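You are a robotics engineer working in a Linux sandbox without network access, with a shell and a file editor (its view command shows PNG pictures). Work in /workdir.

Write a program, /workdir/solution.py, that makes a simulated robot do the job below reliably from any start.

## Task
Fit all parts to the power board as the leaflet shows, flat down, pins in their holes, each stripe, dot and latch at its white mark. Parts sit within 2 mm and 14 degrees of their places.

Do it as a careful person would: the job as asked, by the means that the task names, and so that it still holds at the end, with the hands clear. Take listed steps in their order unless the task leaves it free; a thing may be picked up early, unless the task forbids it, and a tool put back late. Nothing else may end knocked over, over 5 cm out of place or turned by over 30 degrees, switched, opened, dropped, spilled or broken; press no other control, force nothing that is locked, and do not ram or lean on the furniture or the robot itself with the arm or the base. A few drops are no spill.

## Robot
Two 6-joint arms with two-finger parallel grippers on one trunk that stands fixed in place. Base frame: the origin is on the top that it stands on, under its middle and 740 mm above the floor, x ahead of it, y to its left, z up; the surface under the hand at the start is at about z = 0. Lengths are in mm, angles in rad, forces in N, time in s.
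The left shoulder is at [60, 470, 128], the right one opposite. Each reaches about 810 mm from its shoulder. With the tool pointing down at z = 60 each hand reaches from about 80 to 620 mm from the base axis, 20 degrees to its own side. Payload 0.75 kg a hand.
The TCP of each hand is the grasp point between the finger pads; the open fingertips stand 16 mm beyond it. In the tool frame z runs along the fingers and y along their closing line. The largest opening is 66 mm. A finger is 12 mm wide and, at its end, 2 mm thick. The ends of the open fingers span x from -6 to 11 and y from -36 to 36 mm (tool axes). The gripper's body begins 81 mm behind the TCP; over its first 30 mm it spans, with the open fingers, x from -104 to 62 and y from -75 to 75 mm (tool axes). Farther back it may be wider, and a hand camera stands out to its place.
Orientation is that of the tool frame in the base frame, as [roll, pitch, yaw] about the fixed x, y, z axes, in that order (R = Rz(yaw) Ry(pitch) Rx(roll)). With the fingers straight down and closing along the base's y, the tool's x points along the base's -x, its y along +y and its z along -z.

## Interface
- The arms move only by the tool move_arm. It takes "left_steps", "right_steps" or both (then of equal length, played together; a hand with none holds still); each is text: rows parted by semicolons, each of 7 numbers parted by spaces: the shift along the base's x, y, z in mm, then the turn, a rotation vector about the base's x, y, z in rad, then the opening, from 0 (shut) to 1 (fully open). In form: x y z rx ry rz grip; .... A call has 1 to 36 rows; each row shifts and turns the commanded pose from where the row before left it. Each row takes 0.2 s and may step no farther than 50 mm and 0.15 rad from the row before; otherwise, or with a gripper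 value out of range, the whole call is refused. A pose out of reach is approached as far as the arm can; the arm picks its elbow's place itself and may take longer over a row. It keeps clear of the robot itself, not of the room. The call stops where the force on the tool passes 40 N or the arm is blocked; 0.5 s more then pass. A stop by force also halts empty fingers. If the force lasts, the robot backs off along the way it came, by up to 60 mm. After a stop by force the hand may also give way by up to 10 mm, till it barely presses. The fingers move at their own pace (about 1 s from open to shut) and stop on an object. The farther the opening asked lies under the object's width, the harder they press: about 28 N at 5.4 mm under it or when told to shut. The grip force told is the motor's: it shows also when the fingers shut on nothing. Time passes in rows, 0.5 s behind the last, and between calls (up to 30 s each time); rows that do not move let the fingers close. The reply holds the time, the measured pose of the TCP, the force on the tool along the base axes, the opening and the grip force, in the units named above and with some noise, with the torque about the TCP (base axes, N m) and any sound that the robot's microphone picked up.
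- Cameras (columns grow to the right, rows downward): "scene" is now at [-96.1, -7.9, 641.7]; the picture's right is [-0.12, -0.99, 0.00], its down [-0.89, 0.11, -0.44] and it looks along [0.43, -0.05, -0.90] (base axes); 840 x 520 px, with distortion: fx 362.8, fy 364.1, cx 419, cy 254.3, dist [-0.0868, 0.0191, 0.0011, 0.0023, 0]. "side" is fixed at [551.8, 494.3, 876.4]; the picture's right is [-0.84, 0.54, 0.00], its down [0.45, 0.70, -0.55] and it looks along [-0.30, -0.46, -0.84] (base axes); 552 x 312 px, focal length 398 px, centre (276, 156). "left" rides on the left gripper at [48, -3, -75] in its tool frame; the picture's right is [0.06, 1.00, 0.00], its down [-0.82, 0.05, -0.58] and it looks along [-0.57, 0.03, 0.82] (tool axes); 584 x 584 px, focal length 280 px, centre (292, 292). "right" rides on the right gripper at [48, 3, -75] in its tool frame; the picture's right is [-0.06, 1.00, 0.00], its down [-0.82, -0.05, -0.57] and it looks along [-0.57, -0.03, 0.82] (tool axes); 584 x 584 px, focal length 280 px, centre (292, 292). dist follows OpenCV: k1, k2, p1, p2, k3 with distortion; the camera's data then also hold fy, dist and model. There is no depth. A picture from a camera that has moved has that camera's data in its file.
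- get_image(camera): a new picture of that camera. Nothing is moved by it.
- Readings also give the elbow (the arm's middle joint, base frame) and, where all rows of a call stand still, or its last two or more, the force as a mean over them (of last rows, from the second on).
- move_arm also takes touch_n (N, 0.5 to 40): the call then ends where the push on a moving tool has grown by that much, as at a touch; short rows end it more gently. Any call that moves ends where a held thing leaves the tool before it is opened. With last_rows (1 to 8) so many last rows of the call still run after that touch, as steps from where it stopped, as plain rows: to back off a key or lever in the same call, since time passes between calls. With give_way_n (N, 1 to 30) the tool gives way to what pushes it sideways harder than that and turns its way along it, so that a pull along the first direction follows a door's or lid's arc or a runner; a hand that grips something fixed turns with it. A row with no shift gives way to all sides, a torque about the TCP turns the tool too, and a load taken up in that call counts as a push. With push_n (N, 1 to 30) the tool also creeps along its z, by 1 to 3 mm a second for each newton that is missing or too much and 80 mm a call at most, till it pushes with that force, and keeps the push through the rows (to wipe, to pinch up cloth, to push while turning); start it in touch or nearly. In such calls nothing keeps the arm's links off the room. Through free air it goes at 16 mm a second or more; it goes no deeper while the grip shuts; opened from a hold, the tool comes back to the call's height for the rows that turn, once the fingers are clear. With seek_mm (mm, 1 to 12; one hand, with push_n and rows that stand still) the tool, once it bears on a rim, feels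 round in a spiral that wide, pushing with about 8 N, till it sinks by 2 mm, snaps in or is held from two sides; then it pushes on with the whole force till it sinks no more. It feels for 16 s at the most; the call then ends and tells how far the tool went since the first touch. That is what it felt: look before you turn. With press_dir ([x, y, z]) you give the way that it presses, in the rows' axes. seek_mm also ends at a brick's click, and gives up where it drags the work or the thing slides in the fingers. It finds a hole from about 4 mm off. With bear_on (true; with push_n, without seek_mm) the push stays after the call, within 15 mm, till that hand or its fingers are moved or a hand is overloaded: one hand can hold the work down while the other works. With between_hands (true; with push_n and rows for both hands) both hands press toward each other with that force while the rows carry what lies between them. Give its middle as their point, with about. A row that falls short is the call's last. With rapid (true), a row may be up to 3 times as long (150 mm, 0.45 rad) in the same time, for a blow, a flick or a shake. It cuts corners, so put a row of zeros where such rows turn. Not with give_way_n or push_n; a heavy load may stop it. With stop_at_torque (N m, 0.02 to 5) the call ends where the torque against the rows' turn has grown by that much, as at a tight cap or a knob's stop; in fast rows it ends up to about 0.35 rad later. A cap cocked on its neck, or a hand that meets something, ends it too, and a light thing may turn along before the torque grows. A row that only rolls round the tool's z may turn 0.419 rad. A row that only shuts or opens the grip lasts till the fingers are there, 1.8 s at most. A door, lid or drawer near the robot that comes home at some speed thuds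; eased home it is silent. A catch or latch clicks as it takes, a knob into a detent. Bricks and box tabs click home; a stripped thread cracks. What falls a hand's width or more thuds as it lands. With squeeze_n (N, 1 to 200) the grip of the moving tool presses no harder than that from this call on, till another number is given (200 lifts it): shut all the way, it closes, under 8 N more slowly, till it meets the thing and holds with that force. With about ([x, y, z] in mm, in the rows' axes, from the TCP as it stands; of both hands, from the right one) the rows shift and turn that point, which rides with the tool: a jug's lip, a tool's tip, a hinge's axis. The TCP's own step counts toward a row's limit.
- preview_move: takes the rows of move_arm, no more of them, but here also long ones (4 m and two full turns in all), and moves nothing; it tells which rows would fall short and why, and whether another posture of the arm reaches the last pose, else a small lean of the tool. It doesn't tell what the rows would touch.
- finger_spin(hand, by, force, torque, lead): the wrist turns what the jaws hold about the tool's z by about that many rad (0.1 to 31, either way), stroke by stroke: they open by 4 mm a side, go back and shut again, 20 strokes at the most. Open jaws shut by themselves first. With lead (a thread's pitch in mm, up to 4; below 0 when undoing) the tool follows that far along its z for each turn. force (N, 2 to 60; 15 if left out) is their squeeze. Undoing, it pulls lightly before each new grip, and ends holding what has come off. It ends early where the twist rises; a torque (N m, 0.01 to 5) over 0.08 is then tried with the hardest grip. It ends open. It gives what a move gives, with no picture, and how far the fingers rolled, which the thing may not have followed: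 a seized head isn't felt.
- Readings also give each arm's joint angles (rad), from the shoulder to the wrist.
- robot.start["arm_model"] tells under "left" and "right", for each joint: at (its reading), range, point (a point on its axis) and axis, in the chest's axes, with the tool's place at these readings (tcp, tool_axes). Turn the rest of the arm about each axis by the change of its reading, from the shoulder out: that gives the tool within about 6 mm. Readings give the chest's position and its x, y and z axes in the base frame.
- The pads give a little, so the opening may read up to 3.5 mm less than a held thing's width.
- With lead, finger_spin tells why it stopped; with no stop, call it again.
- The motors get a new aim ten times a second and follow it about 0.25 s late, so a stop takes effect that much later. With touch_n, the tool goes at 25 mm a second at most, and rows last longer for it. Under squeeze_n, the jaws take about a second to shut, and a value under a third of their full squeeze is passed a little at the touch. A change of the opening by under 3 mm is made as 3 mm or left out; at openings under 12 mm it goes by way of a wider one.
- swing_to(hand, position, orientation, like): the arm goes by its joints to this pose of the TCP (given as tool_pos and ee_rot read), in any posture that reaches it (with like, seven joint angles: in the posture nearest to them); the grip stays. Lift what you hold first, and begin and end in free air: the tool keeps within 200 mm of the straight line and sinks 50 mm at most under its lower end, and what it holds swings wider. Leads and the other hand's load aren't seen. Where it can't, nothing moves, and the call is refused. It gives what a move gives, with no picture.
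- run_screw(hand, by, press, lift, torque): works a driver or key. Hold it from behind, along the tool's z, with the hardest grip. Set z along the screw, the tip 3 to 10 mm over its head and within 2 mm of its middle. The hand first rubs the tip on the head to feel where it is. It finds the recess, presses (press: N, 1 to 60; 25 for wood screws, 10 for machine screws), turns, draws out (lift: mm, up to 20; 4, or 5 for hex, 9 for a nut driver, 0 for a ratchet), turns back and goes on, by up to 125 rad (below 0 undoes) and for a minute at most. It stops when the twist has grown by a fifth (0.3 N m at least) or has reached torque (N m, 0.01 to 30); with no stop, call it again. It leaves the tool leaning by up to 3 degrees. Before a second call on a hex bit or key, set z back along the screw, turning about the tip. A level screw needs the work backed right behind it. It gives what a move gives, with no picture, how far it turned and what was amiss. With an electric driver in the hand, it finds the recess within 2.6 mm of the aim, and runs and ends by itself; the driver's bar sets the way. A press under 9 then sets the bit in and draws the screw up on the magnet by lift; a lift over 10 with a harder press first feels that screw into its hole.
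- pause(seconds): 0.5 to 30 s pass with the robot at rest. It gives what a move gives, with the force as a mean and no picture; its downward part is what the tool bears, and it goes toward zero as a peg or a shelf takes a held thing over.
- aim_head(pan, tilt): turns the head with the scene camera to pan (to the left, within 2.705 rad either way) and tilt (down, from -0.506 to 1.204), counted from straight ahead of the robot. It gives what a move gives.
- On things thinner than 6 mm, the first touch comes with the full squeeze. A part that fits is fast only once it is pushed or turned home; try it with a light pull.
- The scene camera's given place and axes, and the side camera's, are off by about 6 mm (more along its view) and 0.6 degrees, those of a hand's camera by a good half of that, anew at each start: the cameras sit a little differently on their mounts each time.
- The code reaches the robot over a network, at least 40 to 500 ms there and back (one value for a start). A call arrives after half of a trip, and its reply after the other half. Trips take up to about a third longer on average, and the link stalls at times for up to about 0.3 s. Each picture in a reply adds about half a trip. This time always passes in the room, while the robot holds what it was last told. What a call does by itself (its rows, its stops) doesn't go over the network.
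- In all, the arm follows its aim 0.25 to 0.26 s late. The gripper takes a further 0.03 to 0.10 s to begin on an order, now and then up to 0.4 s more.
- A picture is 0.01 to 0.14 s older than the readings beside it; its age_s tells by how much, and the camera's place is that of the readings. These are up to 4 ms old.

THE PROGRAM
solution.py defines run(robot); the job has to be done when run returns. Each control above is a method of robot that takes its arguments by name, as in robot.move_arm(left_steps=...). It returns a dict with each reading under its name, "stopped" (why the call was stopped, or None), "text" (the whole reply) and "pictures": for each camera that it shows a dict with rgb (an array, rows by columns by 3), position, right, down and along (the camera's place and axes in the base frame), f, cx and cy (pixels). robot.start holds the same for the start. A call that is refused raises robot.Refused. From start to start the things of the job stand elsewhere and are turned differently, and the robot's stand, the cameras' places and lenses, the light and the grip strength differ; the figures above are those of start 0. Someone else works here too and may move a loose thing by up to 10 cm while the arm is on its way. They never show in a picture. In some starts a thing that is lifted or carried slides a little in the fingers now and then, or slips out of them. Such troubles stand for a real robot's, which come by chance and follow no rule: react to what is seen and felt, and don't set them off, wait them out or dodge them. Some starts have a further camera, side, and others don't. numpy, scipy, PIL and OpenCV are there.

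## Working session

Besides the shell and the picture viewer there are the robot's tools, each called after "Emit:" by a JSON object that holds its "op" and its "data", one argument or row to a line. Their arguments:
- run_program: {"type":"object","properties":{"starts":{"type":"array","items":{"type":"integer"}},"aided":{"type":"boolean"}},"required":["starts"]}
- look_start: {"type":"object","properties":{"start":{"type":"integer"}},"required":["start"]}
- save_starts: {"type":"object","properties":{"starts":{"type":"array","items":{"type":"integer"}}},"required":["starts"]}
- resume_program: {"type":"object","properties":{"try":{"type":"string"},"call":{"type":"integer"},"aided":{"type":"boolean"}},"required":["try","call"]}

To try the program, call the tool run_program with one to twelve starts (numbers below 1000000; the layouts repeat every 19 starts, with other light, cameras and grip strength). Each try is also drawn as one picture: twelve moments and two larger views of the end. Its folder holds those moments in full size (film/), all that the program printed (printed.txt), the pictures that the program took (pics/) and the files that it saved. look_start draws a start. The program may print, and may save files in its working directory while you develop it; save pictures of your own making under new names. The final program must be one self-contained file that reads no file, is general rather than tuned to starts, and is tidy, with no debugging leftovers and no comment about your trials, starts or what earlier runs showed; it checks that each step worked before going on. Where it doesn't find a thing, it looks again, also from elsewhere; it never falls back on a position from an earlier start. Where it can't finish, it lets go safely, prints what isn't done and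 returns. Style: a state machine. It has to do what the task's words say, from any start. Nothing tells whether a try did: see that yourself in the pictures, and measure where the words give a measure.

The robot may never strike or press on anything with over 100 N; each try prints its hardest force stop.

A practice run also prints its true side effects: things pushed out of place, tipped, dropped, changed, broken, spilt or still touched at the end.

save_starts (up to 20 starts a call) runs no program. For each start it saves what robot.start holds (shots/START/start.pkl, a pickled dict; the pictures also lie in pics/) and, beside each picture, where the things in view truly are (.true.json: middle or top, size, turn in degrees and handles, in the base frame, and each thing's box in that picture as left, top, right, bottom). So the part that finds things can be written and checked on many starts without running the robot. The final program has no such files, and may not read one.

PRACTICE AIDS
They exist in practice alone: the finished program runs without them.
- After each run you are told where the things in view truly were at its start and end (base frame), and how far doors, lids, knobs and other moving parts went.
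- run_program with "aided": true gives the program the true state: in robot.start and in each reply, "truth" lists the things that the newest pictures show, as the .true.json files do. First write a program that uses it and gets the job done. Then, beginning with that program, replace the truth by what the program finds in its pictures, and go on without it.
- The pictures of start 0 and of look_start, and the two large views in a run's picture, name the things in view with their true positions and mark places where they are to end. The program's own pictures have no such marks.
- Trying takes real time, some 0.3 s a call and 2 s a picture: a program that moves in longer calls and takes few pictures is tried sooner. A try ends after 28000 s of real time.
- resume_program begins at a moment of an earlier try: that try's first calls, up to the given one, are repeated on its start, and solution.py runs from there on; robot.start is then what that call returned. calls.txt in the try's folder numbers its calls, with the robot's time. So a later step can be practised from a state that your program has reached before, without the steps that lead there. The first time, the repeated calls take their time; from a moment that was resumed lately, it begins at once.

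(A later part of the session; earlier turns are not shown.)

```bash
cd /workdir/runs
for s in 2; do grep -nE "SETB|STOP|CRASH" 015_start$s/out.txt | cut -c1-250 | head -30; done; sed -n 1,200p 015_start2/out.txt | grep -vE "found|hold q|sight|board " | cut -c1-170 | sed -n 8,90p
```

```text
65:115 STOP time_s: 206.0
77:115 SETBACK carry stopped in row 6 (right hand): the held thing left the tool; the commanded pose is now the measured one
85:161 SETBACK search the output connector is not to be seen
103:211 STOP time_s: 353.8
115:211 SETBACK carry stopped in row 7 (right hand): the held thing left the tool; the commanded pose is now the measured one
130:229 STOP time_s: 382.8
142:229 SETBACK carry stopped in row 5 (right hand): the held thing left the tool; the commanded pose is now the measured one
157:248 STOP time_s: 415.4
169:248 SETBACK carry stopped in row 7 (right hand): the held thing left the tool; the commanded pose is now the measured one
184:266 STOP time_s: 445.1
196:266 SETBACK carry stopped in row 6 (right hand): the held thing left the tool; the commanded pose is now the measured one
208:282 STOP time_s: 467.7
220:282 SETBACK grasp stopped in row 5 (right hand): the held thing left the tool; the commanded pose is now the measured one
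266:331 SETBACK stand the pins did not drop in
303:365 SETBACK stand the pins did not drop in
339:398 SETBACK stand the pins did not drop in
375:431 SETBACK stand the pins did not drop in
411:464 SETBACK stand the pins did not drop in
447:497 SETBACK stand the pins did not drop in
483:531 SETBACK stand the pins did not drop in
65 == choose  t=92 cpu=48 real=185
65 == examine CN1 t=92 cpu=48 real=185
72 examined mains connector q 4.7 last 4.7 tilt 17 [198.5 297.   10.7] moved [-0.   0.2  0.5] 4
72 == grasp CN1 t=136 cpu=50 real=229
72 plan left cost 2.1 final open 26.9 closing [-1.  0.  0.] tilt 7
78  arrived [ 1.3  0.1 -0.6] [0.2 0.6 0.1] dz 0.7 [ 0.8 -0.1  3.9]
80  shut 14.9 of 15.9 22.0
82 == carry CN1 t=151 cpu=50 real=250
82 carry cost 0.3 final [303.1 110.9  24. ]
83 == insert CN1 t=154 cpu=50 real=253
84   slip? q 2.3 0.9929965688162369 [ 0.1  0.  -0.3  0.1 -0.7  0.2]
84  miss [-3.1 -0.4 39.7  0.3  0.   0.1] [-3.5  7.4 -0.9]
86  miss [ 2.9  0.2 15.2 -0.3 -0.3  0.2] [ 0.5 -0.9  3.5]
88   slip? q 1.7 0.9898986928362542 [ 0.  -0.  -0.2  0.2 -0.6  0. ]
88  miss [ 1.3  1.9  8.6 -0.3 -0.3  0.2] [ 1.1 -1.4  3.4]
90  miss [-0.1  0.1  1.5 -0.  -0.2  0.2] [-0.9  1.5  2.4]
90 in after 0
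93  let go 23.0 [-0.6  0.1 -6. ] lift [-0.4 -0.6 -1.4 -0.4 -0.  -0. ]
94 == check CN1 t=166 cpu=50 real=274
97 CHECK CN1 q 2.7 [ 0.9 -0.6 -0.4  0.1 -0.7  0.2]
97 == choose CN1 t=170 cpu=51 real=280
97 == examine CN2 t=170 cpu=51 real=280
104 examined output connector q 3.8 last 4.0 tilt 2 [ 313.9 -269.5   20.6] moved [-0.1  0.   0.3] 1
104 == grasp CN2 t=184 cpu=53 real=297
104 plan right cost 0.1 final open 23.0 closing [-0. -1.  0.] tilt 2
110  arrived [ 0.3  1.4 -0.4] [-0.1  0.2 -0.1] dz 0.5 [1.  0.5 3.8]
112  shut 11.3 of 11.9 22.0
114 == carry CN2 t=203 cpu=53 real=322
114 carry cost 0.0 final [387.8 -91.8  24. ]
115 STOP time_s: 206.0
left_tool_pos: [363.8, 439.2, 303.1]
left_ee_rot: [3.135, 0.093, 3.044]
left_wrist_force: [0.9, 1.4, 0.1]
left_torque: [-0.04, 0.07, -0.05]
left_opening: 23.0
left_grip_force: 0.1
left_joint angles: [0.106, -0.213, 0.0, 1.555, -0.007, 1.707, 0.007]
left_elbow: [54.9, 471.1, 433.9]
right_tool_pos: [337.8, -232.5, 82.7]
right_ee_rot: [3.119, -0.04, -0.757]
right_wrist_force: [2.9, 3.3,
115 SETBACK carry stopped in row 6 (right hand): the held thing left the tool; the commanded pose is now the measured one
115 == recover CN2 t=206 cpu=53 real=328
116 == choose CN2 t=208 cpu=53 real=330
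116 == examine CN2 t=208 cpu=53 real=330
122 examined output connector q -0.6 last 1.6 tilt 89 [ 302.8 -289.1   58.6] moved [ -6.6 -20.6   7.1] 91
122 == search CN2 t=218 cpu=54 real=341
161 SETBACK search the output connector is not to be seen
161 == recover CN2 t=277 cpu=59 real=407
161 == choose CN2 t=277 cpu=59 real=407
161 == search CN2 t=277 cpu=59 real=407
194 == choose CN2 t=323 cpu=62 real=450
194 == examine CN2 t=323 cpu=62 real=450
200 examined output connector q 3.7 last 3.2 tilt 1 [ 316.4 -266.6   20.8] moved [ 0.1 -0.1  0.3] 1
200 == grasp CN2 t=336 cpu=64 real=463
200 plan right cost 0.1 final open 23.0 closing [-0. -1.  0.] tilt 1
206  arrived [-0.4 -0.1  0.2] [-0.1  0.2 -0. ] dz -0.2 [2.3 0.1 3.7]
208  shut 11.2 of 12.0 21.8
210 == carry CN2 t=351 cpu=64 real=480
210 carry cost 0.0 final [387.8 -91.8  24. ]
211 STOP time_s: 353.8
left_tool_pos: [363.3, 442.2, 304.0]
left_ee_rot: [3.136, 0.094, 3.042]
left_wrist_force: [1.7, 0.1, 1.7]
left_torque: [0.03, 0.16, 0.02]
left_opening: 23.0
left_grip_force: 0.0
left_joint angles: [0.096, -0.216, 0.0, 1.555, -0.005, 1.71, -0.007]
left_elbow: [54.1, 470.8, 433.9]
right_tool_pos: [345.6, -219.0, 85.4]
right_ee_rot: [3.14, -0.04, -0.927]
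right_wrist_force: [-0.3, -1.0, 
211 SETBACK carry stopped in row 7 (right hand): the held thing left the tool; the commanded pose is now the measured one
211 == recover CN2 t=354 cpu=64 real=487
212 == choose CN2 t=355 cpu=64 real=488
212 == examine CN2 t=355 cpu=64 real=488
218 examined output connector q 1.9 last 3.2 tilt 41 [ 329.4 -252.4   20.7] moved [ 15.   12.4 -31.3] 176
218 == grasp CN2 t=364 cpu=65 real=498
218 plan right cost 4.2 rest 1 open 23.0 closing [-0. -1.  0.] tilt 16
224  arrived [ 0.5 -1.5  0.9] [-0.5  0.2 -0.2] dz -0.4 [0.8 1.4 3.2]
226  shut 13.1 of 11.9 21.7
228 == carry CN2 t=380 cpu=65 real=514
228 carry cost 4.0 rest 1 [ 438.5 -169.9   14. ]
```

```bash
cd /workdir/runs; sed -n 52,64p 015_start2/out.txt | cut -c1-170; sed -n 114,118p 015_start2/calls.txt | cut -c1-300; grep -vE "found|^(left|right)_" 015_start2/out.txt | awk '$1>=200 && $1<=300' | cut -c1-170; cd ../dev; export PYTHONPATH=.:$PYTHONPATH; python3 rv.py 015_start2 full 100 111 114 118 120 210
```

```text
97 == choose CN1 t=170 cpu=51 real=280
97 == examine CN2 t=170 cpu=51 real=280
104 examined output connector q 3.8 last 4.0 tilt 2 [ 313.9 -269.5   20.6] moved [-0.1  0.   0.3] 1
104 == grasp CN2 t=184 cpu=53 real=297
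104 plan right cost 0.1 final open 23.0 closing [-0. -1.  0.] tilt 2
106  sight q 4.8 [ 0.2  0.  -0.   0.   0.  -0. ]
108  sight q 4.6 [-0.2 -0.2  0.   0.  -0.   0. ]
110  arrived [ 0.3  1.4 -0.4] [-0.1  0.2 -0.1] dz 0.5 [1.  0.5 3.8]
111  sight q 4.6 [ 0.3  0.1 -0.   0.1 -0.  -0. ]
112  shut 11.3 of 11.9 22.0
114  hold q 4.0 [ 0.2  0.1  0.1 -0.   0.2  0.5] open 11.3
114 == carry CN2 t=203 cpu=53 real=322
114 carry cost 0.0 final [387.8 -91.8  24. ]
114 203.4 s get_image
115 206.0 s move_arm
116 207.8 s move_arm
117 209.3 s move_arm
118 209.7 s get_image
200 examined output connector q 3.7 last 3.2 tilt 1 [ 316.4 -266.6   20.8] moved [ 0.1 -0.1  0.3] 1
200 == grasp CN2 t=336 cpu=64 real=463
200 plan right cost 0.1 final open 23.0 closing [-0. -1.  0.] tilt 1
202  sight q 4.4 [ 0.2 -0.1 -0.   0.   0.  -0.1]
204  sight q 4.3 [-0.   0.1 -0.  -0.  -0.  -0. ]
206  arrived [-0.4 -0.1  0.2] [-0.1  0.2 -0. ] dz -0.2 [2.3 0.1 3.7]
207  sight q 3.9 [ 0.  -0.  -0.  -0.  -0.   0.1]
208  shut 11.2 of 12.0 21.8
210  hold q 3.8 [ 0.4  0.1  0.2 -0.2  0.5  0.2] open 11.2
210 == carry CN2 t=351 cpu=64 real=480
210 carry cost 0.0 final [387.8 -91.8  24. ]
211 STOP time_s: 353.8
211 SETBACK carry stopped in row 7 (right hand): the held thing left the tool; the commanded pose is now the measured one
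211 == recover CN2 t=354 cpu=64 real=487
212 == choose CN2 t=355 cpu=64 real=488
212 == examine CN2 t=355 cpu=64 real=488
218 examined output connector q 1.9 last 3.2 tilt 41 [ 329.4 -252.4   20.7] moved [ 15.   12.4 -31.3] 176
218 == grasp CN2 t=364 cpu=65 real=498
218 plan right cost 4.2 rest 1 open 23.0 closing [-0. -1.  0.] tilt 16
220  sight q 3.0 [-0.3  0.4 -0.   0.  -0.   0.3]
222  sight q 2.9 [0.3 0.3 0.  0.  0.  0.5]
224  arrived [ 0.5 -1.5  0.9] [-0.5  0.2 -0.2] dz -0.4 [0.8 1.4 3.2]
225  sight q 3.1 [-0.9  0.1 -0.   0.   0.   0.6]
226  shut 13.1 of 11.9 21.7
228  hold q 2.9 [-0.  -0.2 -0.  -0.1  0.2 -0.1] open 13.0
228 == carry CN2 t=380 cpu=65 real=514
228 carry cost 4.0 rest 1 [ 438.5 -169.9   14. ]
229 STOP time_s: 382.8
229 SETBACK carry stopped in row 5 (right hand): the held thing left the tool; the commanded pose is now the measured one
229 == recover CN2 t=383 cpu=65 real=518
231 == choose CN2 t=386 cpu=65 real=520
231 == examine CN2 t=386 cpu=65 real=520
237 examined output connector q 2.6 last 2.4 tilt 50 [ 326.2 -253.7   20.3] moved [  1.8  -3.9 -29.4] 168
237 == grasp CN2 t=395 cpu=66 real=529
237 plan right cost 3.9 rest 1 open 23.0 closing [-0. -1.  0.] tilt 13
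239  sight q 3.3 [0.1 0.3 0.  0.  0.  0.4]
241  sight q 3.3 [ 0.2  0.1 -0.   0.  -0.   0.4]
243  arrived [ 0.6 -0.8 -0.6] [ 0.1  0.  -0.6] dz 0.6 [1.7 1.2 3.6]
244  sight q 2.9 [-0.1 -0.1  0.   0.  -0.   0.1]
245  shut 11.3 of 11.9 22.3
247  hold q 3.0 [-0.2  0.1 -0.1  0.2  0.5  0. ] open 11.3
247 == carry CN2 t=412 cpu=66 real=548
247 carry cost 3.9 rest 1 [ 438.5 -169.9   14. ]
248 STOP time_s: 415.4
248 SETBACK carry stopped in row 7 (right hand): the held thing left the tool; the commanded pose is now the measured one
248 == recover CN2 t=415 cpu=66 real=554
249 == choose CN2 t=417 cpu=66 real=555
249 == examine CN2 t=417 cpu=66 real=555
255 examined output connector q 3.7 last 3.7 tilt 0 [ 325.2 -252.7   20.5] moved [  2.6  -1.1 -28.8] 50
255 == grasp CN2 t=428 cpu=67 real=565
255 plan right cost 0.1 final open 23.0 closing [-0. -1.  0.] tilt 0
257  sight q 4.8 [ 0.1 -0.   0.  -0.1  0.  -0.1]
259  sight q 4.8 [-0.1 -0.1 -0.  -0.1  0.   0.2]
261  arrived [ 1.2 -1.  -0.8] [-0.  -0.1  0.2] dz 0.8 [1.2 0.2 3.3]
262  sight q 4.6 [-0.  -0.1  0.  -0.   0.1  0. ]
263  shut 11.2 of 12.0 22.1
265  hold q 4.1 [-0.2  0.  -0.1 -0.1  0.9  0.5] open 11.2
265 == carry CN2 t=442 cpu=67 real=584
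265 carry cost 0.0 final [387.8 -91.8  24. ]
266 STOP time_s: 445.1
266 SETBACK carry stopped in row 6 (right hand): the held thing left the tool; the commanded pose is now the measured one
266 == recover CN2 t=445 cpu=68 real=589
267 == choose CN2 t=447 cpu=68 real=591
267 == examine CN2 t=447 cpu=68 real=591
273 examined output connector q 1.8 last 3.7 tilt 51 [ 332.8 -250.    25.1] moved [  9.7   0.8 -26.7] 51
273 == grasp CN2 t=455 cpu=68 real=601
273 plan right cost 5.1 rest 1 open 23.0 closing [-0. -1.  0.] tilt 36
275  sight q 2.7 [-0.6  0.1  0.   0.  -0.  -0.4]
277  sight q 2.7 [ 0.2 -0.4  0.   0.   0.   0.8]
279  arrived [ 0.8 -0.1  1. ] [-0.3 -0.2 -0.6] dz -0.5 [-0.5  2.   2.9]
280  sight q 2.7 [ 0.4 -0.2 -0.   0.   0.   0.2]
281  shut 13.1 of 11.9 21.7
282 STOP time_s: 467.7
282 SETBACK grasp stopped in row 5 (right hand): the held thing left the tool; the commanded pose is now the measured one
282 == recover CN2 t=468 cpu=69 real=616
284 == choose CN2 t=471 cpu=69 real=618
284 == examine CN3 t=471 cpu=69 real=618
290 examined backlight connector q 4.4 last 4.3 tilt 66 [ 185.2 -274.3    6.9] moved [ 0.3 -0.2  0.3] 4
290 == grasp CN3 t=484 cpu=69 real=635
290 plan right cost 6.2 rest 1 open 30.9 closing [-1.  0.  0.] tilt 28
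292  sight q 4.4 [ 0.2  0.1  0.  -0.   0.  -0. ]
294  sight q 4.5 [-0.   0.3  0.   0.   0.   0.2]
296  arrived [ 0.3  0.5 -0.2] [ 0.2 -0.2  0.1] dz 0.3 [ 0.1 -0.4  3.7]
297  sight q 4.5 [ 0.  -0.3 -0.  -0.   0.   0.5]
298  shut 19.1 of 19.9 21.8
300  hold q 4.5 [-0.   0.1  0.   0.1  0.3  0. ] open 19.1
300 == carry CN3 t=497 cpu=70 real=653
300 carry cost 3.6 rest 1 [ 438.5 -169.9   14. ]
```

View /workdir/tmp/a.png

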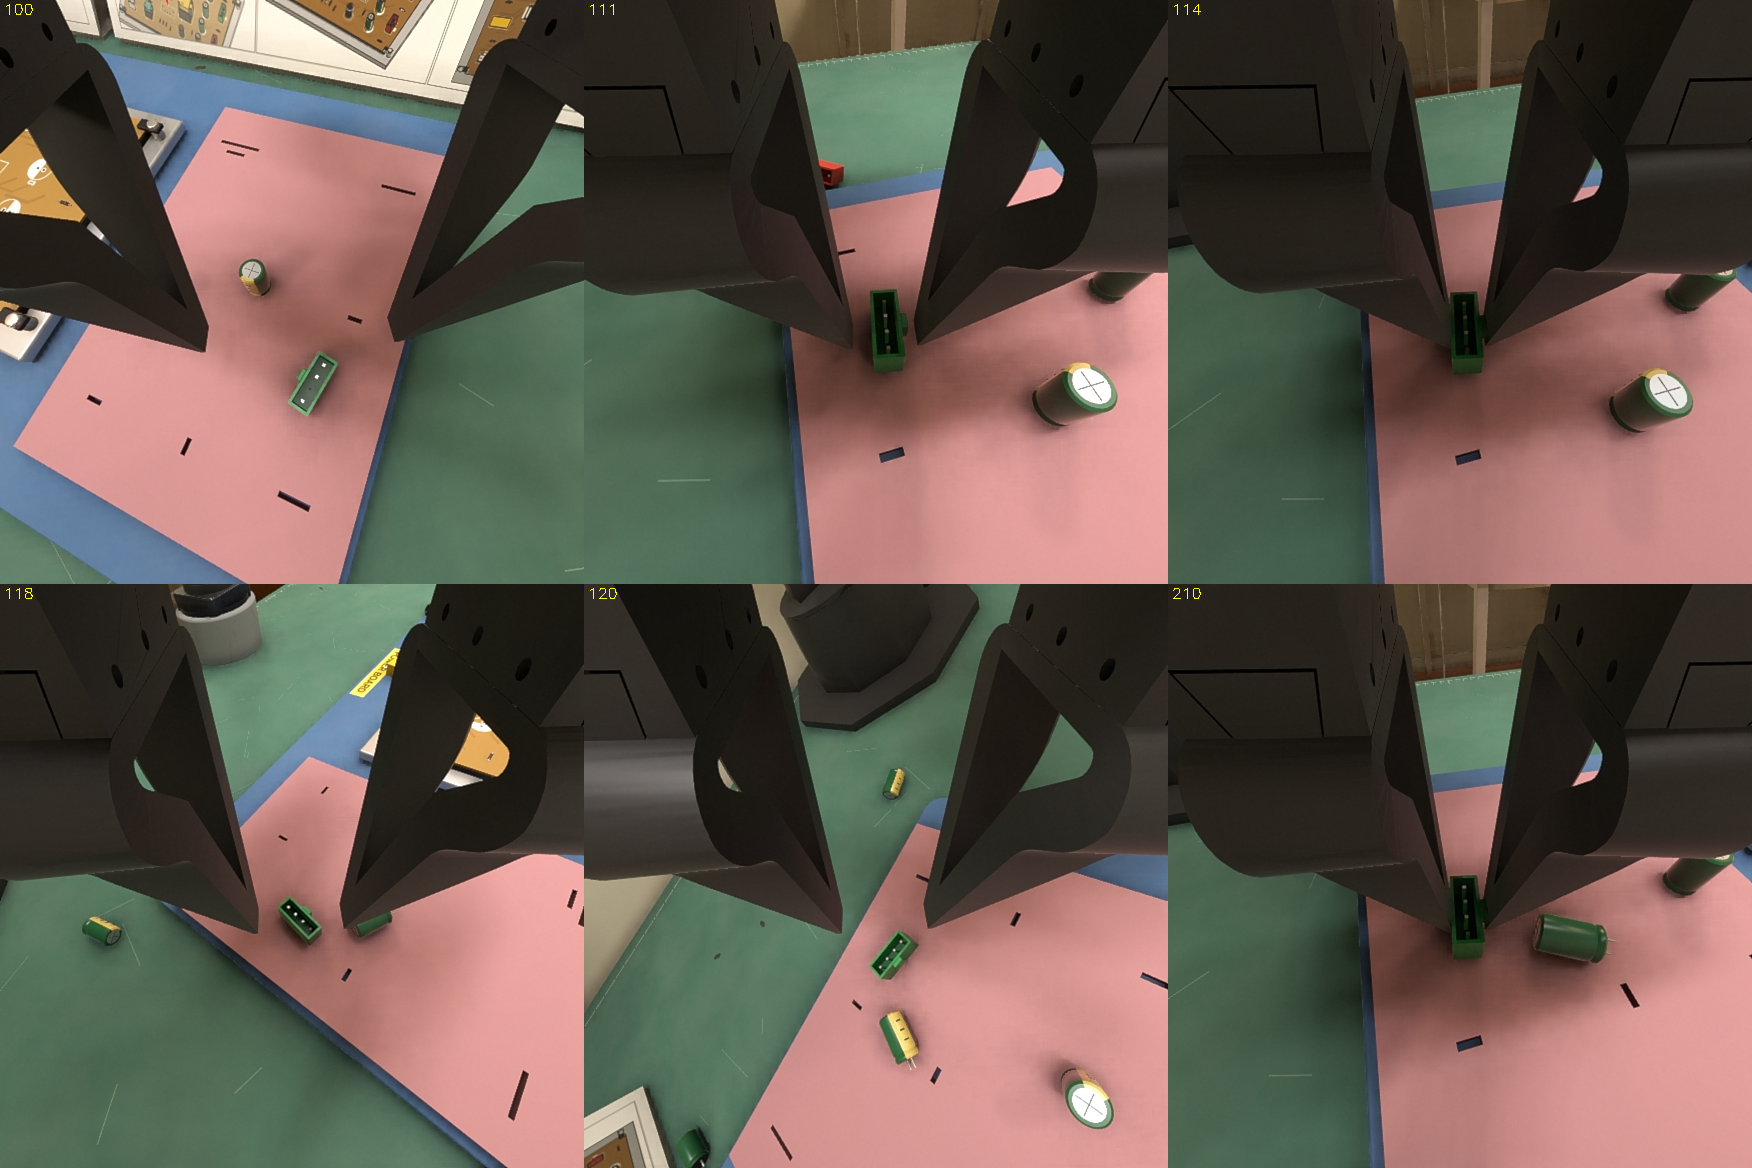

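```bash
cd /workdir/runs
for s in 1 4 8; do echo "--- $s"; grep -E "SETB|CRASH|CHECK|in after" 015_start$s/out.txt | cut -c1-130; done;  grep -vE "found|^(left|right)_" 015_start1/out.txt | awk '$1>=222 && $1<=300' | grep -vE "hold q|sight" | cut -c1-150
```

```text
--- 1
92 in after 1
122 in after 1
129 CHECK CN1 q 3.4 [ 0.5  0.  -0.9  1.1 -0.2 -0.1]
154 in after 0
161 CHECK CN2 q 4.0 [ 0.2  0.5 -1.6 -2.9 -0.  -0.1]
167 SETBACK grasp no free way
191 in after 0
223 in after 2
230 CHECK CN3 q 4.4 [-0.2 -0.1 -1.  -1.3 -0.3  0.6]
270 SETBACK grasp it is not where it was
318 SETBACK stand the pins did not drop in
351 SETBACK stand the pins did not drop in
384 SETBACK stand the pins did not drop in
417 SETBACK stand the pins did not drop in
450 SETBACK stand the pins did not drop in
483 SETBACK stand the pins did not drop in
516 SETBACK stand the pins did not drop in
--- 4
117 in after 1
149 in after 2
156 CHECK CN1 q 2.9 [  1.9  -0.7   0.6   0.2 -19.7   0.6]
156 SETBACK check it does not sit right
182 in after 1
189 CHECK CN1 q 2.8 [ 0.4 -1.2 -2.5 -4.8  5.5 -0.2]
241 in after 1
271 in after 1
278 CHECK CN2 q 3.8 [ 0.8  0.4 -1.3 -0.8 -0.4 -0.2]
304 in after 1
334 in after 1
341 CHECK CN3 q 4.5 [-0.1 -0.4 -1.2 -0.4  0.1  0.1]
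390 in after 0
427 in after 4
434 CHECK L2 q 2.0 [ -0.1   0.9  -0.1  -1.2  -0.1 -16.3]
461 in after 1
468 CHECK K1 q 3.4 [ 0.5  0.  -1.2  1.5  0.8 -0.6]
494 in after 1
501 CHECK L1 q 3.5 [  0.1  -0.1   0.7   0.9   0.4 178.8]
525 in after 0
553 in after 0
560 CHECK CX1 q 3.2 [ 0.1 -0.2 -0.3  0.7  1.5 -0. ]
585 in after 0
592 CHECK CX2 q 3.5 [ -0.1   0.1  -1.2   1.4   1.  178.9]
667 in after 0
674 CHECK T1 q 3.1 [ 0.3  0.5 -0.3  1.  -0.6 -0. ]
700 SETBACK insert the print is not to be seen
714 in after 2
721 CHECK T2 q 3.7 [ 0.2 -0.2 -0.4  0.6 -0.4 -0. ]
745 in after 0
--- 8
117 in after 1
147 in after 1
154 CHECK CN1 q 3.9 [ 0.9 -0.8 -0.9 -1.1 -1.3 -0.4]
171 SETBACK carry no free way
173 SETBACK carry no free way
185 in after 1
215 in after 1
222 CHECK CN2 q 3.4 [ 0.3  0.2 -1.  -0.5  0.6  0.1]
238 SETBACK carry no free way
240 SETBACK carry no free way
252 in after 1
282 in after 1
289 CHECK CN3 q 4.1 [ 1.4  0.1 -0.9 -0.5  1.4  0.1]
340 in after 1
390 in after 11
397 CHECK L2 q 2.0 [ 0.  -1.   0.5 -0.3 -0.3 36.2]
455 in after 4
462 CHECK K1 q 3.5 [ -2.8   6.2   2.3 -19.2 -12.7  14.8]
462 SETBACK check it does not sit right
486 in after 0
493 CHECK K1 q 3.6 [ 0.5 -0.4 -0.8  0.5  0.3 -0.3]
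570 in after 1
577 CHECK L1 q 3.9 [   0.4    0.6    0.6   -0.6    2.7 -178.4]
630 in after 1
665 in after 3
672 CHECK CX1 q 3.5 [ 0.4  0.2 -0.7 -0.3  0.9 -0.9]
223  board 14 [-0.1  0.2 -0.1]
223  miss [ 0.1  0.5 -2.4 -0.   1.1 -0. ] [-0.7  1.2  6.4]
223 in after 2
226  let go 19.0 [ 0.1  0.2 -3. ] lift [-3.4 -3.  -7.6 -0.8  1.  -0.1]
227 == check CN3 t=351 cpu=53 real=517
230 CHECK CN3 q 4.4 [-0.2 -0.1 -1.  -1.3 -0.3  0.6]
230 == choose CN3 t=354 cpu=54 real=522
230 == examine L2 t=354 cpu=54 real=522
236 examined drum choke q 3.3 last 2.4 tilt 91 [243.4 -35.1  15. ] moved [-0.2  0.2  0.4] 1
236 == grasp L2 t=365 cpu=56 real=534
237 plan left cost 11.6 rest 0 open 23.3 closing [-1.   0.1  0. ] tilt 1
243  arrived [ 0.7 -0.7  0.3] [-0.2 -0.2  0.1] dz -0.3 [ 0.6 -3.7  3.6]
245  shut 11.6 of 12.3 33.4
247   slip? q 0.6 1.0698872110374635 [-1.2  0.2  1.3  0.  -1.   0.1]
247 == carry L2 t=385 cpu=57 real=554
247 carry cost 11.5 rest 0 [286.9 224.   20.1]
248 == set_down L2 t=389 cpu=57 real=558
249   slip? q 0.5 1.3388485247569881 [-0.9  0.2  1.2  0.  -0.7  0.1]
249  miss [ 0.2 -1.3 41.3 -0.3 -0.1  0. ] [ 5.9 -7.  -1.3]
251  miss [-0.   0.1 12.5 -0.1  0.   0.4] [ 1.5 -1.1  4.8]
253  down [ 0.6 -0.6 -0.   0.  -0.1  0.2] [ 0.9  0.1 10.2]
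255  let go 23.7 [-0.2 -0.2  0. ] lift [ 0.2  1.3 -1.   0.4  0.2  0. ]
256 == choose L2 t=399 cpu=57 real=571
256 == examine L2 t=399 cpu=57 real=571
263 examined drum choke q 2.8 last 3.3 tilt 89 [287.4 215.5  20.4] moved [0.8 0.1 0.3] 21
263 == grasp L2 t=413 cpu=58 real=588
263 plan right cost 6.1 rest 1 open 23.2 closing [-0.9  0.5  0. ] tilt 45
269  arrived [-0.2  0.7  1.5] [-0.5  0.   0.1] dz -0.9 [ -7.  -17.6   2.5]
270 SETBACK grasp it is not where it was
270 == recover L2 t=424 cpu=59 real=600
271 == choose L2 t=426 cpu=59 real=603
271 == examine L2 t=426 cpu=59 real=603
277 examined drum choke q 2.7 last 2.7 tilt 89 [287.3 215.8  19.8] moved [ 0.   0.2 -0.6] 74
277 == grasp L2 t=440 cpu=60 real=619
277 plan right cost 6.8 rest 1 open 23.2 closing [0.7 0.7 0. ] tilt 45
283  arrived [ 0.2 -1.6 -1.1] [ 0.1 -0.1 -0.6] dz 0.6 [1.8 3.2 2.5]
285  shut 11.3 of 12.2 33.5
287   slip? q 1.6 1.4568453515239228 [-0.8  0.1 -1.4  0.2 -4.   0.2]
287 == carry L2 t=452 cpu=60 real=640
287 carry cost 3.7 rest 1 [ 272.6 -327.8   14. ]
288 == stand L2 t=458 cpu=60 real=647
289  miss [ 3.1 -0.8 45.5  0.1 -0.4  0.2] [-6.2 -5.2  0.7]
291  miss [ 0.1  1.1 15.6 -0.3 -0.   0.1] [3.5 1.5 3.5]
293  miss [-0.2  1.   8.2 -0.1 -0.1  0.2] [1.7 1.6 3. ]
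295  miss [ 0.1  1.   3.1  0.  -0.1  0.3] [3.3 4.4 9.7]
297  miss [-0.3  0.3  3.4 -0.1  0.1  0.3] [3.7 4.7 7.6]
299  miss [-0.6 -0.1  3.3 -0.2  0.1  0.3] [2.9 4.6 6.9]
```

```bash
cd /workdir/runs; sh() { grep -vE "found|^(left|right)_" $1/out.txt | awk -v a=$2 -v b=$3 '$1>=a && $1<=b' | grep -vE "${4:-XXX}" | cut -c1-150; }; sh 015_start4 139 156 "board"; echo; sh 015_start8 439 462 "board|hold q"; echo; grep -h "let go" 015_start[148]/out.txt | cut -c1-100 | head -48
```

```text
139  hold q 1.6 [ 0.2 -0.   0.1  0.1  1.  -0.1] open 14.9
139   slip? q 1.6 1.0321992887465608 [ 0.6  0.  -0.3  0.1  3.1 -0.2]
139  miss [ 0.5 -0.3 38.5 -0.1  1.3  0.1] [-4.1  8.7 -1.1]
141  hold q 1.7 [0.1 0.  0.  0.  1.  0. ] open 14.9
141  miss [-0.7  0.2 14.7  0.1  0.9  0.2] [ 1.1 -0.9  3.2]
143  hold q 1.6 [0.1 0.  0.  0.  1.2 0. ] open 14.9
143  miss [-1.1  0.7  7.7  0.1  1.   0.1] [ 0.1 -2.   2.8]
145  hold q 1.3 [ 0.1 -0.   0.   0.   1.3  0. ] open 14.9
145  miss [-0.9  0.2  2.9  0.3  1.2  0. ] [-5.   7.4  3.8]
147  hold q 1.2 [ 0.1 -0.   0.   0.   1.3  0. ] open 14.9
147   slip? q 1.1 0.9968330851394003 [ 0.6  0.  -0.7 -0.   2.   0.2]
147  miss [ 0.1 -0.9  2.7  0.1  1.2  0. ] [-5.1  7.5  7.4]
149  hold q 0.9 [-0.  -0.  -0.  -0.  -0.   0.1] open 14.9
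149   slip? q 0.7 0.9039706971423139 [ 1.2  0.  -1.6 -0.1  3.3  0.1]
149  miss [ 0.6 -0.5 -1.3  0.   1.  -0. ] [-0.4 -0.8  2.5]
149 in after 2
152  let go 22.9 [-0.4  0.7 -3.2] lift [-0.7  1.4 -5.4  0.2  0.1 -0. ]
153 == check CN1 t=220 cpu=57 real=374
156 CHECK CN1 q 2.9 [  1.9  -0.7   0.6   0.2 -19.7   0.6]
156 SETBACK check it does not sit right
156 == recover CN1 t=224 cpu=57 real=379
156 == choose CN1 t=224 cpu=57 real=379
156 == examine CN1 t=224 cpu=57 real=379

439 == carry K1 t=647 cpu=68 real=959
439 carry cost 0.0 final [310.  -32.8  24. ]
440 == insert K1 t=652 cpu=68 real=963
441  miss [ 0.1 -0.9 37.2  0.   0.2 -0.1] [-6.2 15.  -2.5]
443  miss [-1.5 -0.1 19.1 -0.2 -0.1 -0.1] [  6.9 -14.9   0.5]
445  miss [ 0.1 -0.7 13.4 -0.6 -0.3 -0.1] [  5.8 -11.9   1. ]
447  miss [ 0.6 -0.7  5.5 -0.8 -0.8  0. ] [  4.2 -10.3   1.1]
449  miss [ 1.1 -1.7  2.9 -1.5 -1.2  0.2] [ 5.8 -9.9  7. ]
451  miss [ 0.8 -0.9  3.2 -1.9 -1.6  0.4] [  6.7 -11.3   5.5]
453  miss [-0.6  0.6  1.6 -1.7 -1.6  0.4] [  4.7 -10.6   2.7]
455   slip? q 2.5 0.9604369235474635 [ 1.2  0.1 -1.5 -0.1  2.7  0.1]
455  miss [-0.8  0.3 -1.  -2.5 -1.5  0.2] [  4.9 -12.9  10.3]
455 in after 4
458  let go 22.6 [-0.5  1.1 -0.9] lift [-1.2  3.3 -8.8  0.6  0.1 -0.1]
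459 == check K1 t=675 cpu=69 real=1023
462 CHECK K1 q 3.5 [ -2.8   6.2   2.3 -19.2 -12.7  14.8]
462 SETBACK check it does not sit right
462 == recover K1 t=680 cpu=69 real=1029
462 == choose K1 t=680 cpu=69 real=1029
462 == examine K1 t=680 cpu=69 real=1029

95  let go 26.8 [0.2 0.4 0.3] lift [-0.4  0.7 -4.8 -0.1 -0.1  0.1]
125  let go 19.0 [-0.4  0.6  0.3] lift [-0.3  1.4 -7.   0.3  0.1 -0. ]
157  let go 19.0 [ 0.2  1.  -2.8] lift [-2.6 -1.9 -4.6 -0.6  0.4  0.1]
194  let go 30.8 [ 0.4 -0.3 -1.4] lift [-3.4 -0.8 -5.4 -0.7  0.8  0.4]
226  let go 19.0 [ 0.1  0.2 -3. ] lift [-3.4 -3.  -7.6 -0.8  1.  -0.1]
255  let go 23.7 [-0.2 -0.2  0. ] lift [ 0.2  1.3 -1.   0.4  0.2  0. ]
90  let go 26.9 [ 0.  -0.  -0.7] lift [ 0.6 -0.4  2.8 -0.5 -0.4 -0.1]
120  let go 26.9 [ 0.1 -0.4 -1.5] lift [ 0.1  0.3 -5.  -0.1 -0.2  0.1]
152  let go 22.9 [-0.4  0.7 -3.2] lift [-0.7  1.4 -5.4  0.2  0.1 -0. ]
185  let go 22.9 [ 0.5 -0.1 -1.4] lift [ 0.2 -0.2 -3.3  0.  -0.  -0.3]
214  let go 37.0 [0. 0. 0.] lift [-0.1 -0.8 -1.5 -0.2  0.   0. ]
244  let go 37.0 [-1.9  0.2 -3.1] lift [-2.   0.  -6.5 -0.3  0.8  0.3]
274  let go 33.0 [ 1.5  1.4 -4.1] lift [-2.4 -2.8 -5.4 -0.7  0.6  0.1]
307  let go 30.9 [-0.8  2.8 -1.1] lift [-0.8 -3.5 -4.1 -0.5  0.6 -0.5]
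337  let go 19.0 [-0.2 -1.  -3.7] lift [-0.1 -1.3 -1.6 -0.2 -0.1  0.1]
365  let go 31.0 [-0.9  0.5 -1.5] lift [ 0.6 -0.6  1.5 -0.3 -0.1  0.2]
393  let go 23.7 [ 0.5  0.2 -2.7] lift [-0.2 -1.1 -3.4 -0.6 -0.1 -0.2]
430  let go 19.5 [ 0.6  1.2 -4.8] lift [-2.2 -3.7 -5.4 -0.8  0.5  0. ]
464  let go 25.9 [-0.6  1.4 -6. ] lift [ 0.2  1.  -3.  -0.4 -0.1 -0.3]
497  let go 23.5 [ 0.1  1.5 -6.9] lift [ 1.4  0.4  1.2 -0.6 -0.4 -0. ]
528  let go 37.0 [ 0.  -0.5 -5.9] lift [ 0.6 -0.5 -0.6 -0.5 -0.5 -0.1]
556  let go 33.0 [-0.4  0.4 -5.7] lift [ 1.3 -1.   2.6 -0.4 -0.4 -0. ]
588  let go 17.9 [-1.3  1.9 -5.7] lift [ 0.6 -1.9  3.1 -0.2 -0.3 -0.1]
616  let go 41.0 [-0.1  0.1 -0.7] lift [ 1.  -1.8  4.5 -0.4 -0.3 -0.3]
641  let go 41.0 [ 0.9  1.  -2.3] lift [ 1.2 -2.2  4.2 -0.4 -0.3 -0.1]
670  let go 37.0 [-1.  -1.4 -5.1] lift [-0.2 -0.9 -1.5 -0.1 -0.1  0. ]
717  let go 26.9 [-0.1 -0.5 -4.5] lift [-0.3 -1.3 -3.7 -0.6  0.2  0.1]
748  let go 19.5 [-0.4 -0.4 -5.7] lift [-0.5 -1.1 -1.4 -0.2  0.  -0.4]
90  let go 26.9 [-0.4  1.1 -2.5] lift [-0.2 -1.3  2.9 -0.3  0.  -0.5]
120  let go 26.9 [ 2.  -0.4 -2.2] lift [-0.1  0.2 -3.9 -0.3 -0.2  0.2]
150  let go 19.1 [-0.5 -2.  -3.9] lift [-1.5  2.1 -3.   0.2  0.2  0. ]
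188  let go 37.1 [-2.  -0.5 -3.2] lift [-2.1 -1.8 -6.6 -0.9  0.9  0.6]
218  let go 32.8 [-1.  -1.1 -4.1] lift [ 0.6 -0.8 -2.7  0.1 -0.1 -0.2]
255  let go 30.8 [-0.3 -0.8 -3.6] lift [-1.1  1.2 -1.2  0.4  0.   0.1]
285  let go 26.9 [ 1.2  0.4 -2.8] lift [-0.3 -3.7 -5.4 -0.9 -0.   0. ]
313  let go 23.8 [-0.1 -0.2 -0.6] lift [ 0.  -1.2  1.   0.1 -0.3 -0.2]
343  let go 23.8 [-1.1 -1.1 -4.2] lift [-0.1 -0.3 -0.6  0.2 -0.  -0.1]
393  let go 19.9 [ 0.2  1.  -5.3] lift [-1.7 -3.5 -9.  -0.8  0.4 -0.1]
422  let go 26.5 [ 1.2  0.6 -1.2] lift [ 0.5 -1.2  2.2 -0.2 -0.5  0.4]
458  let go 22.6 [-0.5  1.1 -0.9] lift [-1.2  3.3 -8.8  0.6  0.1 -0.1]
489  let go 25.7 [ 1.  -0.7 -4.8] lift [-1.1  2.  -2.8  0.4  0.2 -0. ]
517  let go 32.8 [-0.3 -0.3 -0.9] lift [ 0.4 -2.   2.7 -0.3 -0.2  0.1]
543  let go 32.8 [ 0.2  0.2 -0.3] lift [-1.  -0.5  0.8 -0.   0.1  0. ]
573  let go 23.4 [-0.2 -0.4 -3.1] lift [ 0.5 -0.9 -2.3 -0.   0.  -0.1]
603  let go 21.8 [-0.7  0.5 -1.1] lift [ 1.7 -2.1  3.3 -0.6 -0.3  0.1]
633  let go 21.8 [-0.6  0.8 -3.8] lift [-2.2  1.4 -5.5  0.6  0.7 -0.2]
668  let go 17.9 [ 1.4  1.6 -0.9] lift [-1.9  3.1 -9.6  1.   0.6  0.2]
```

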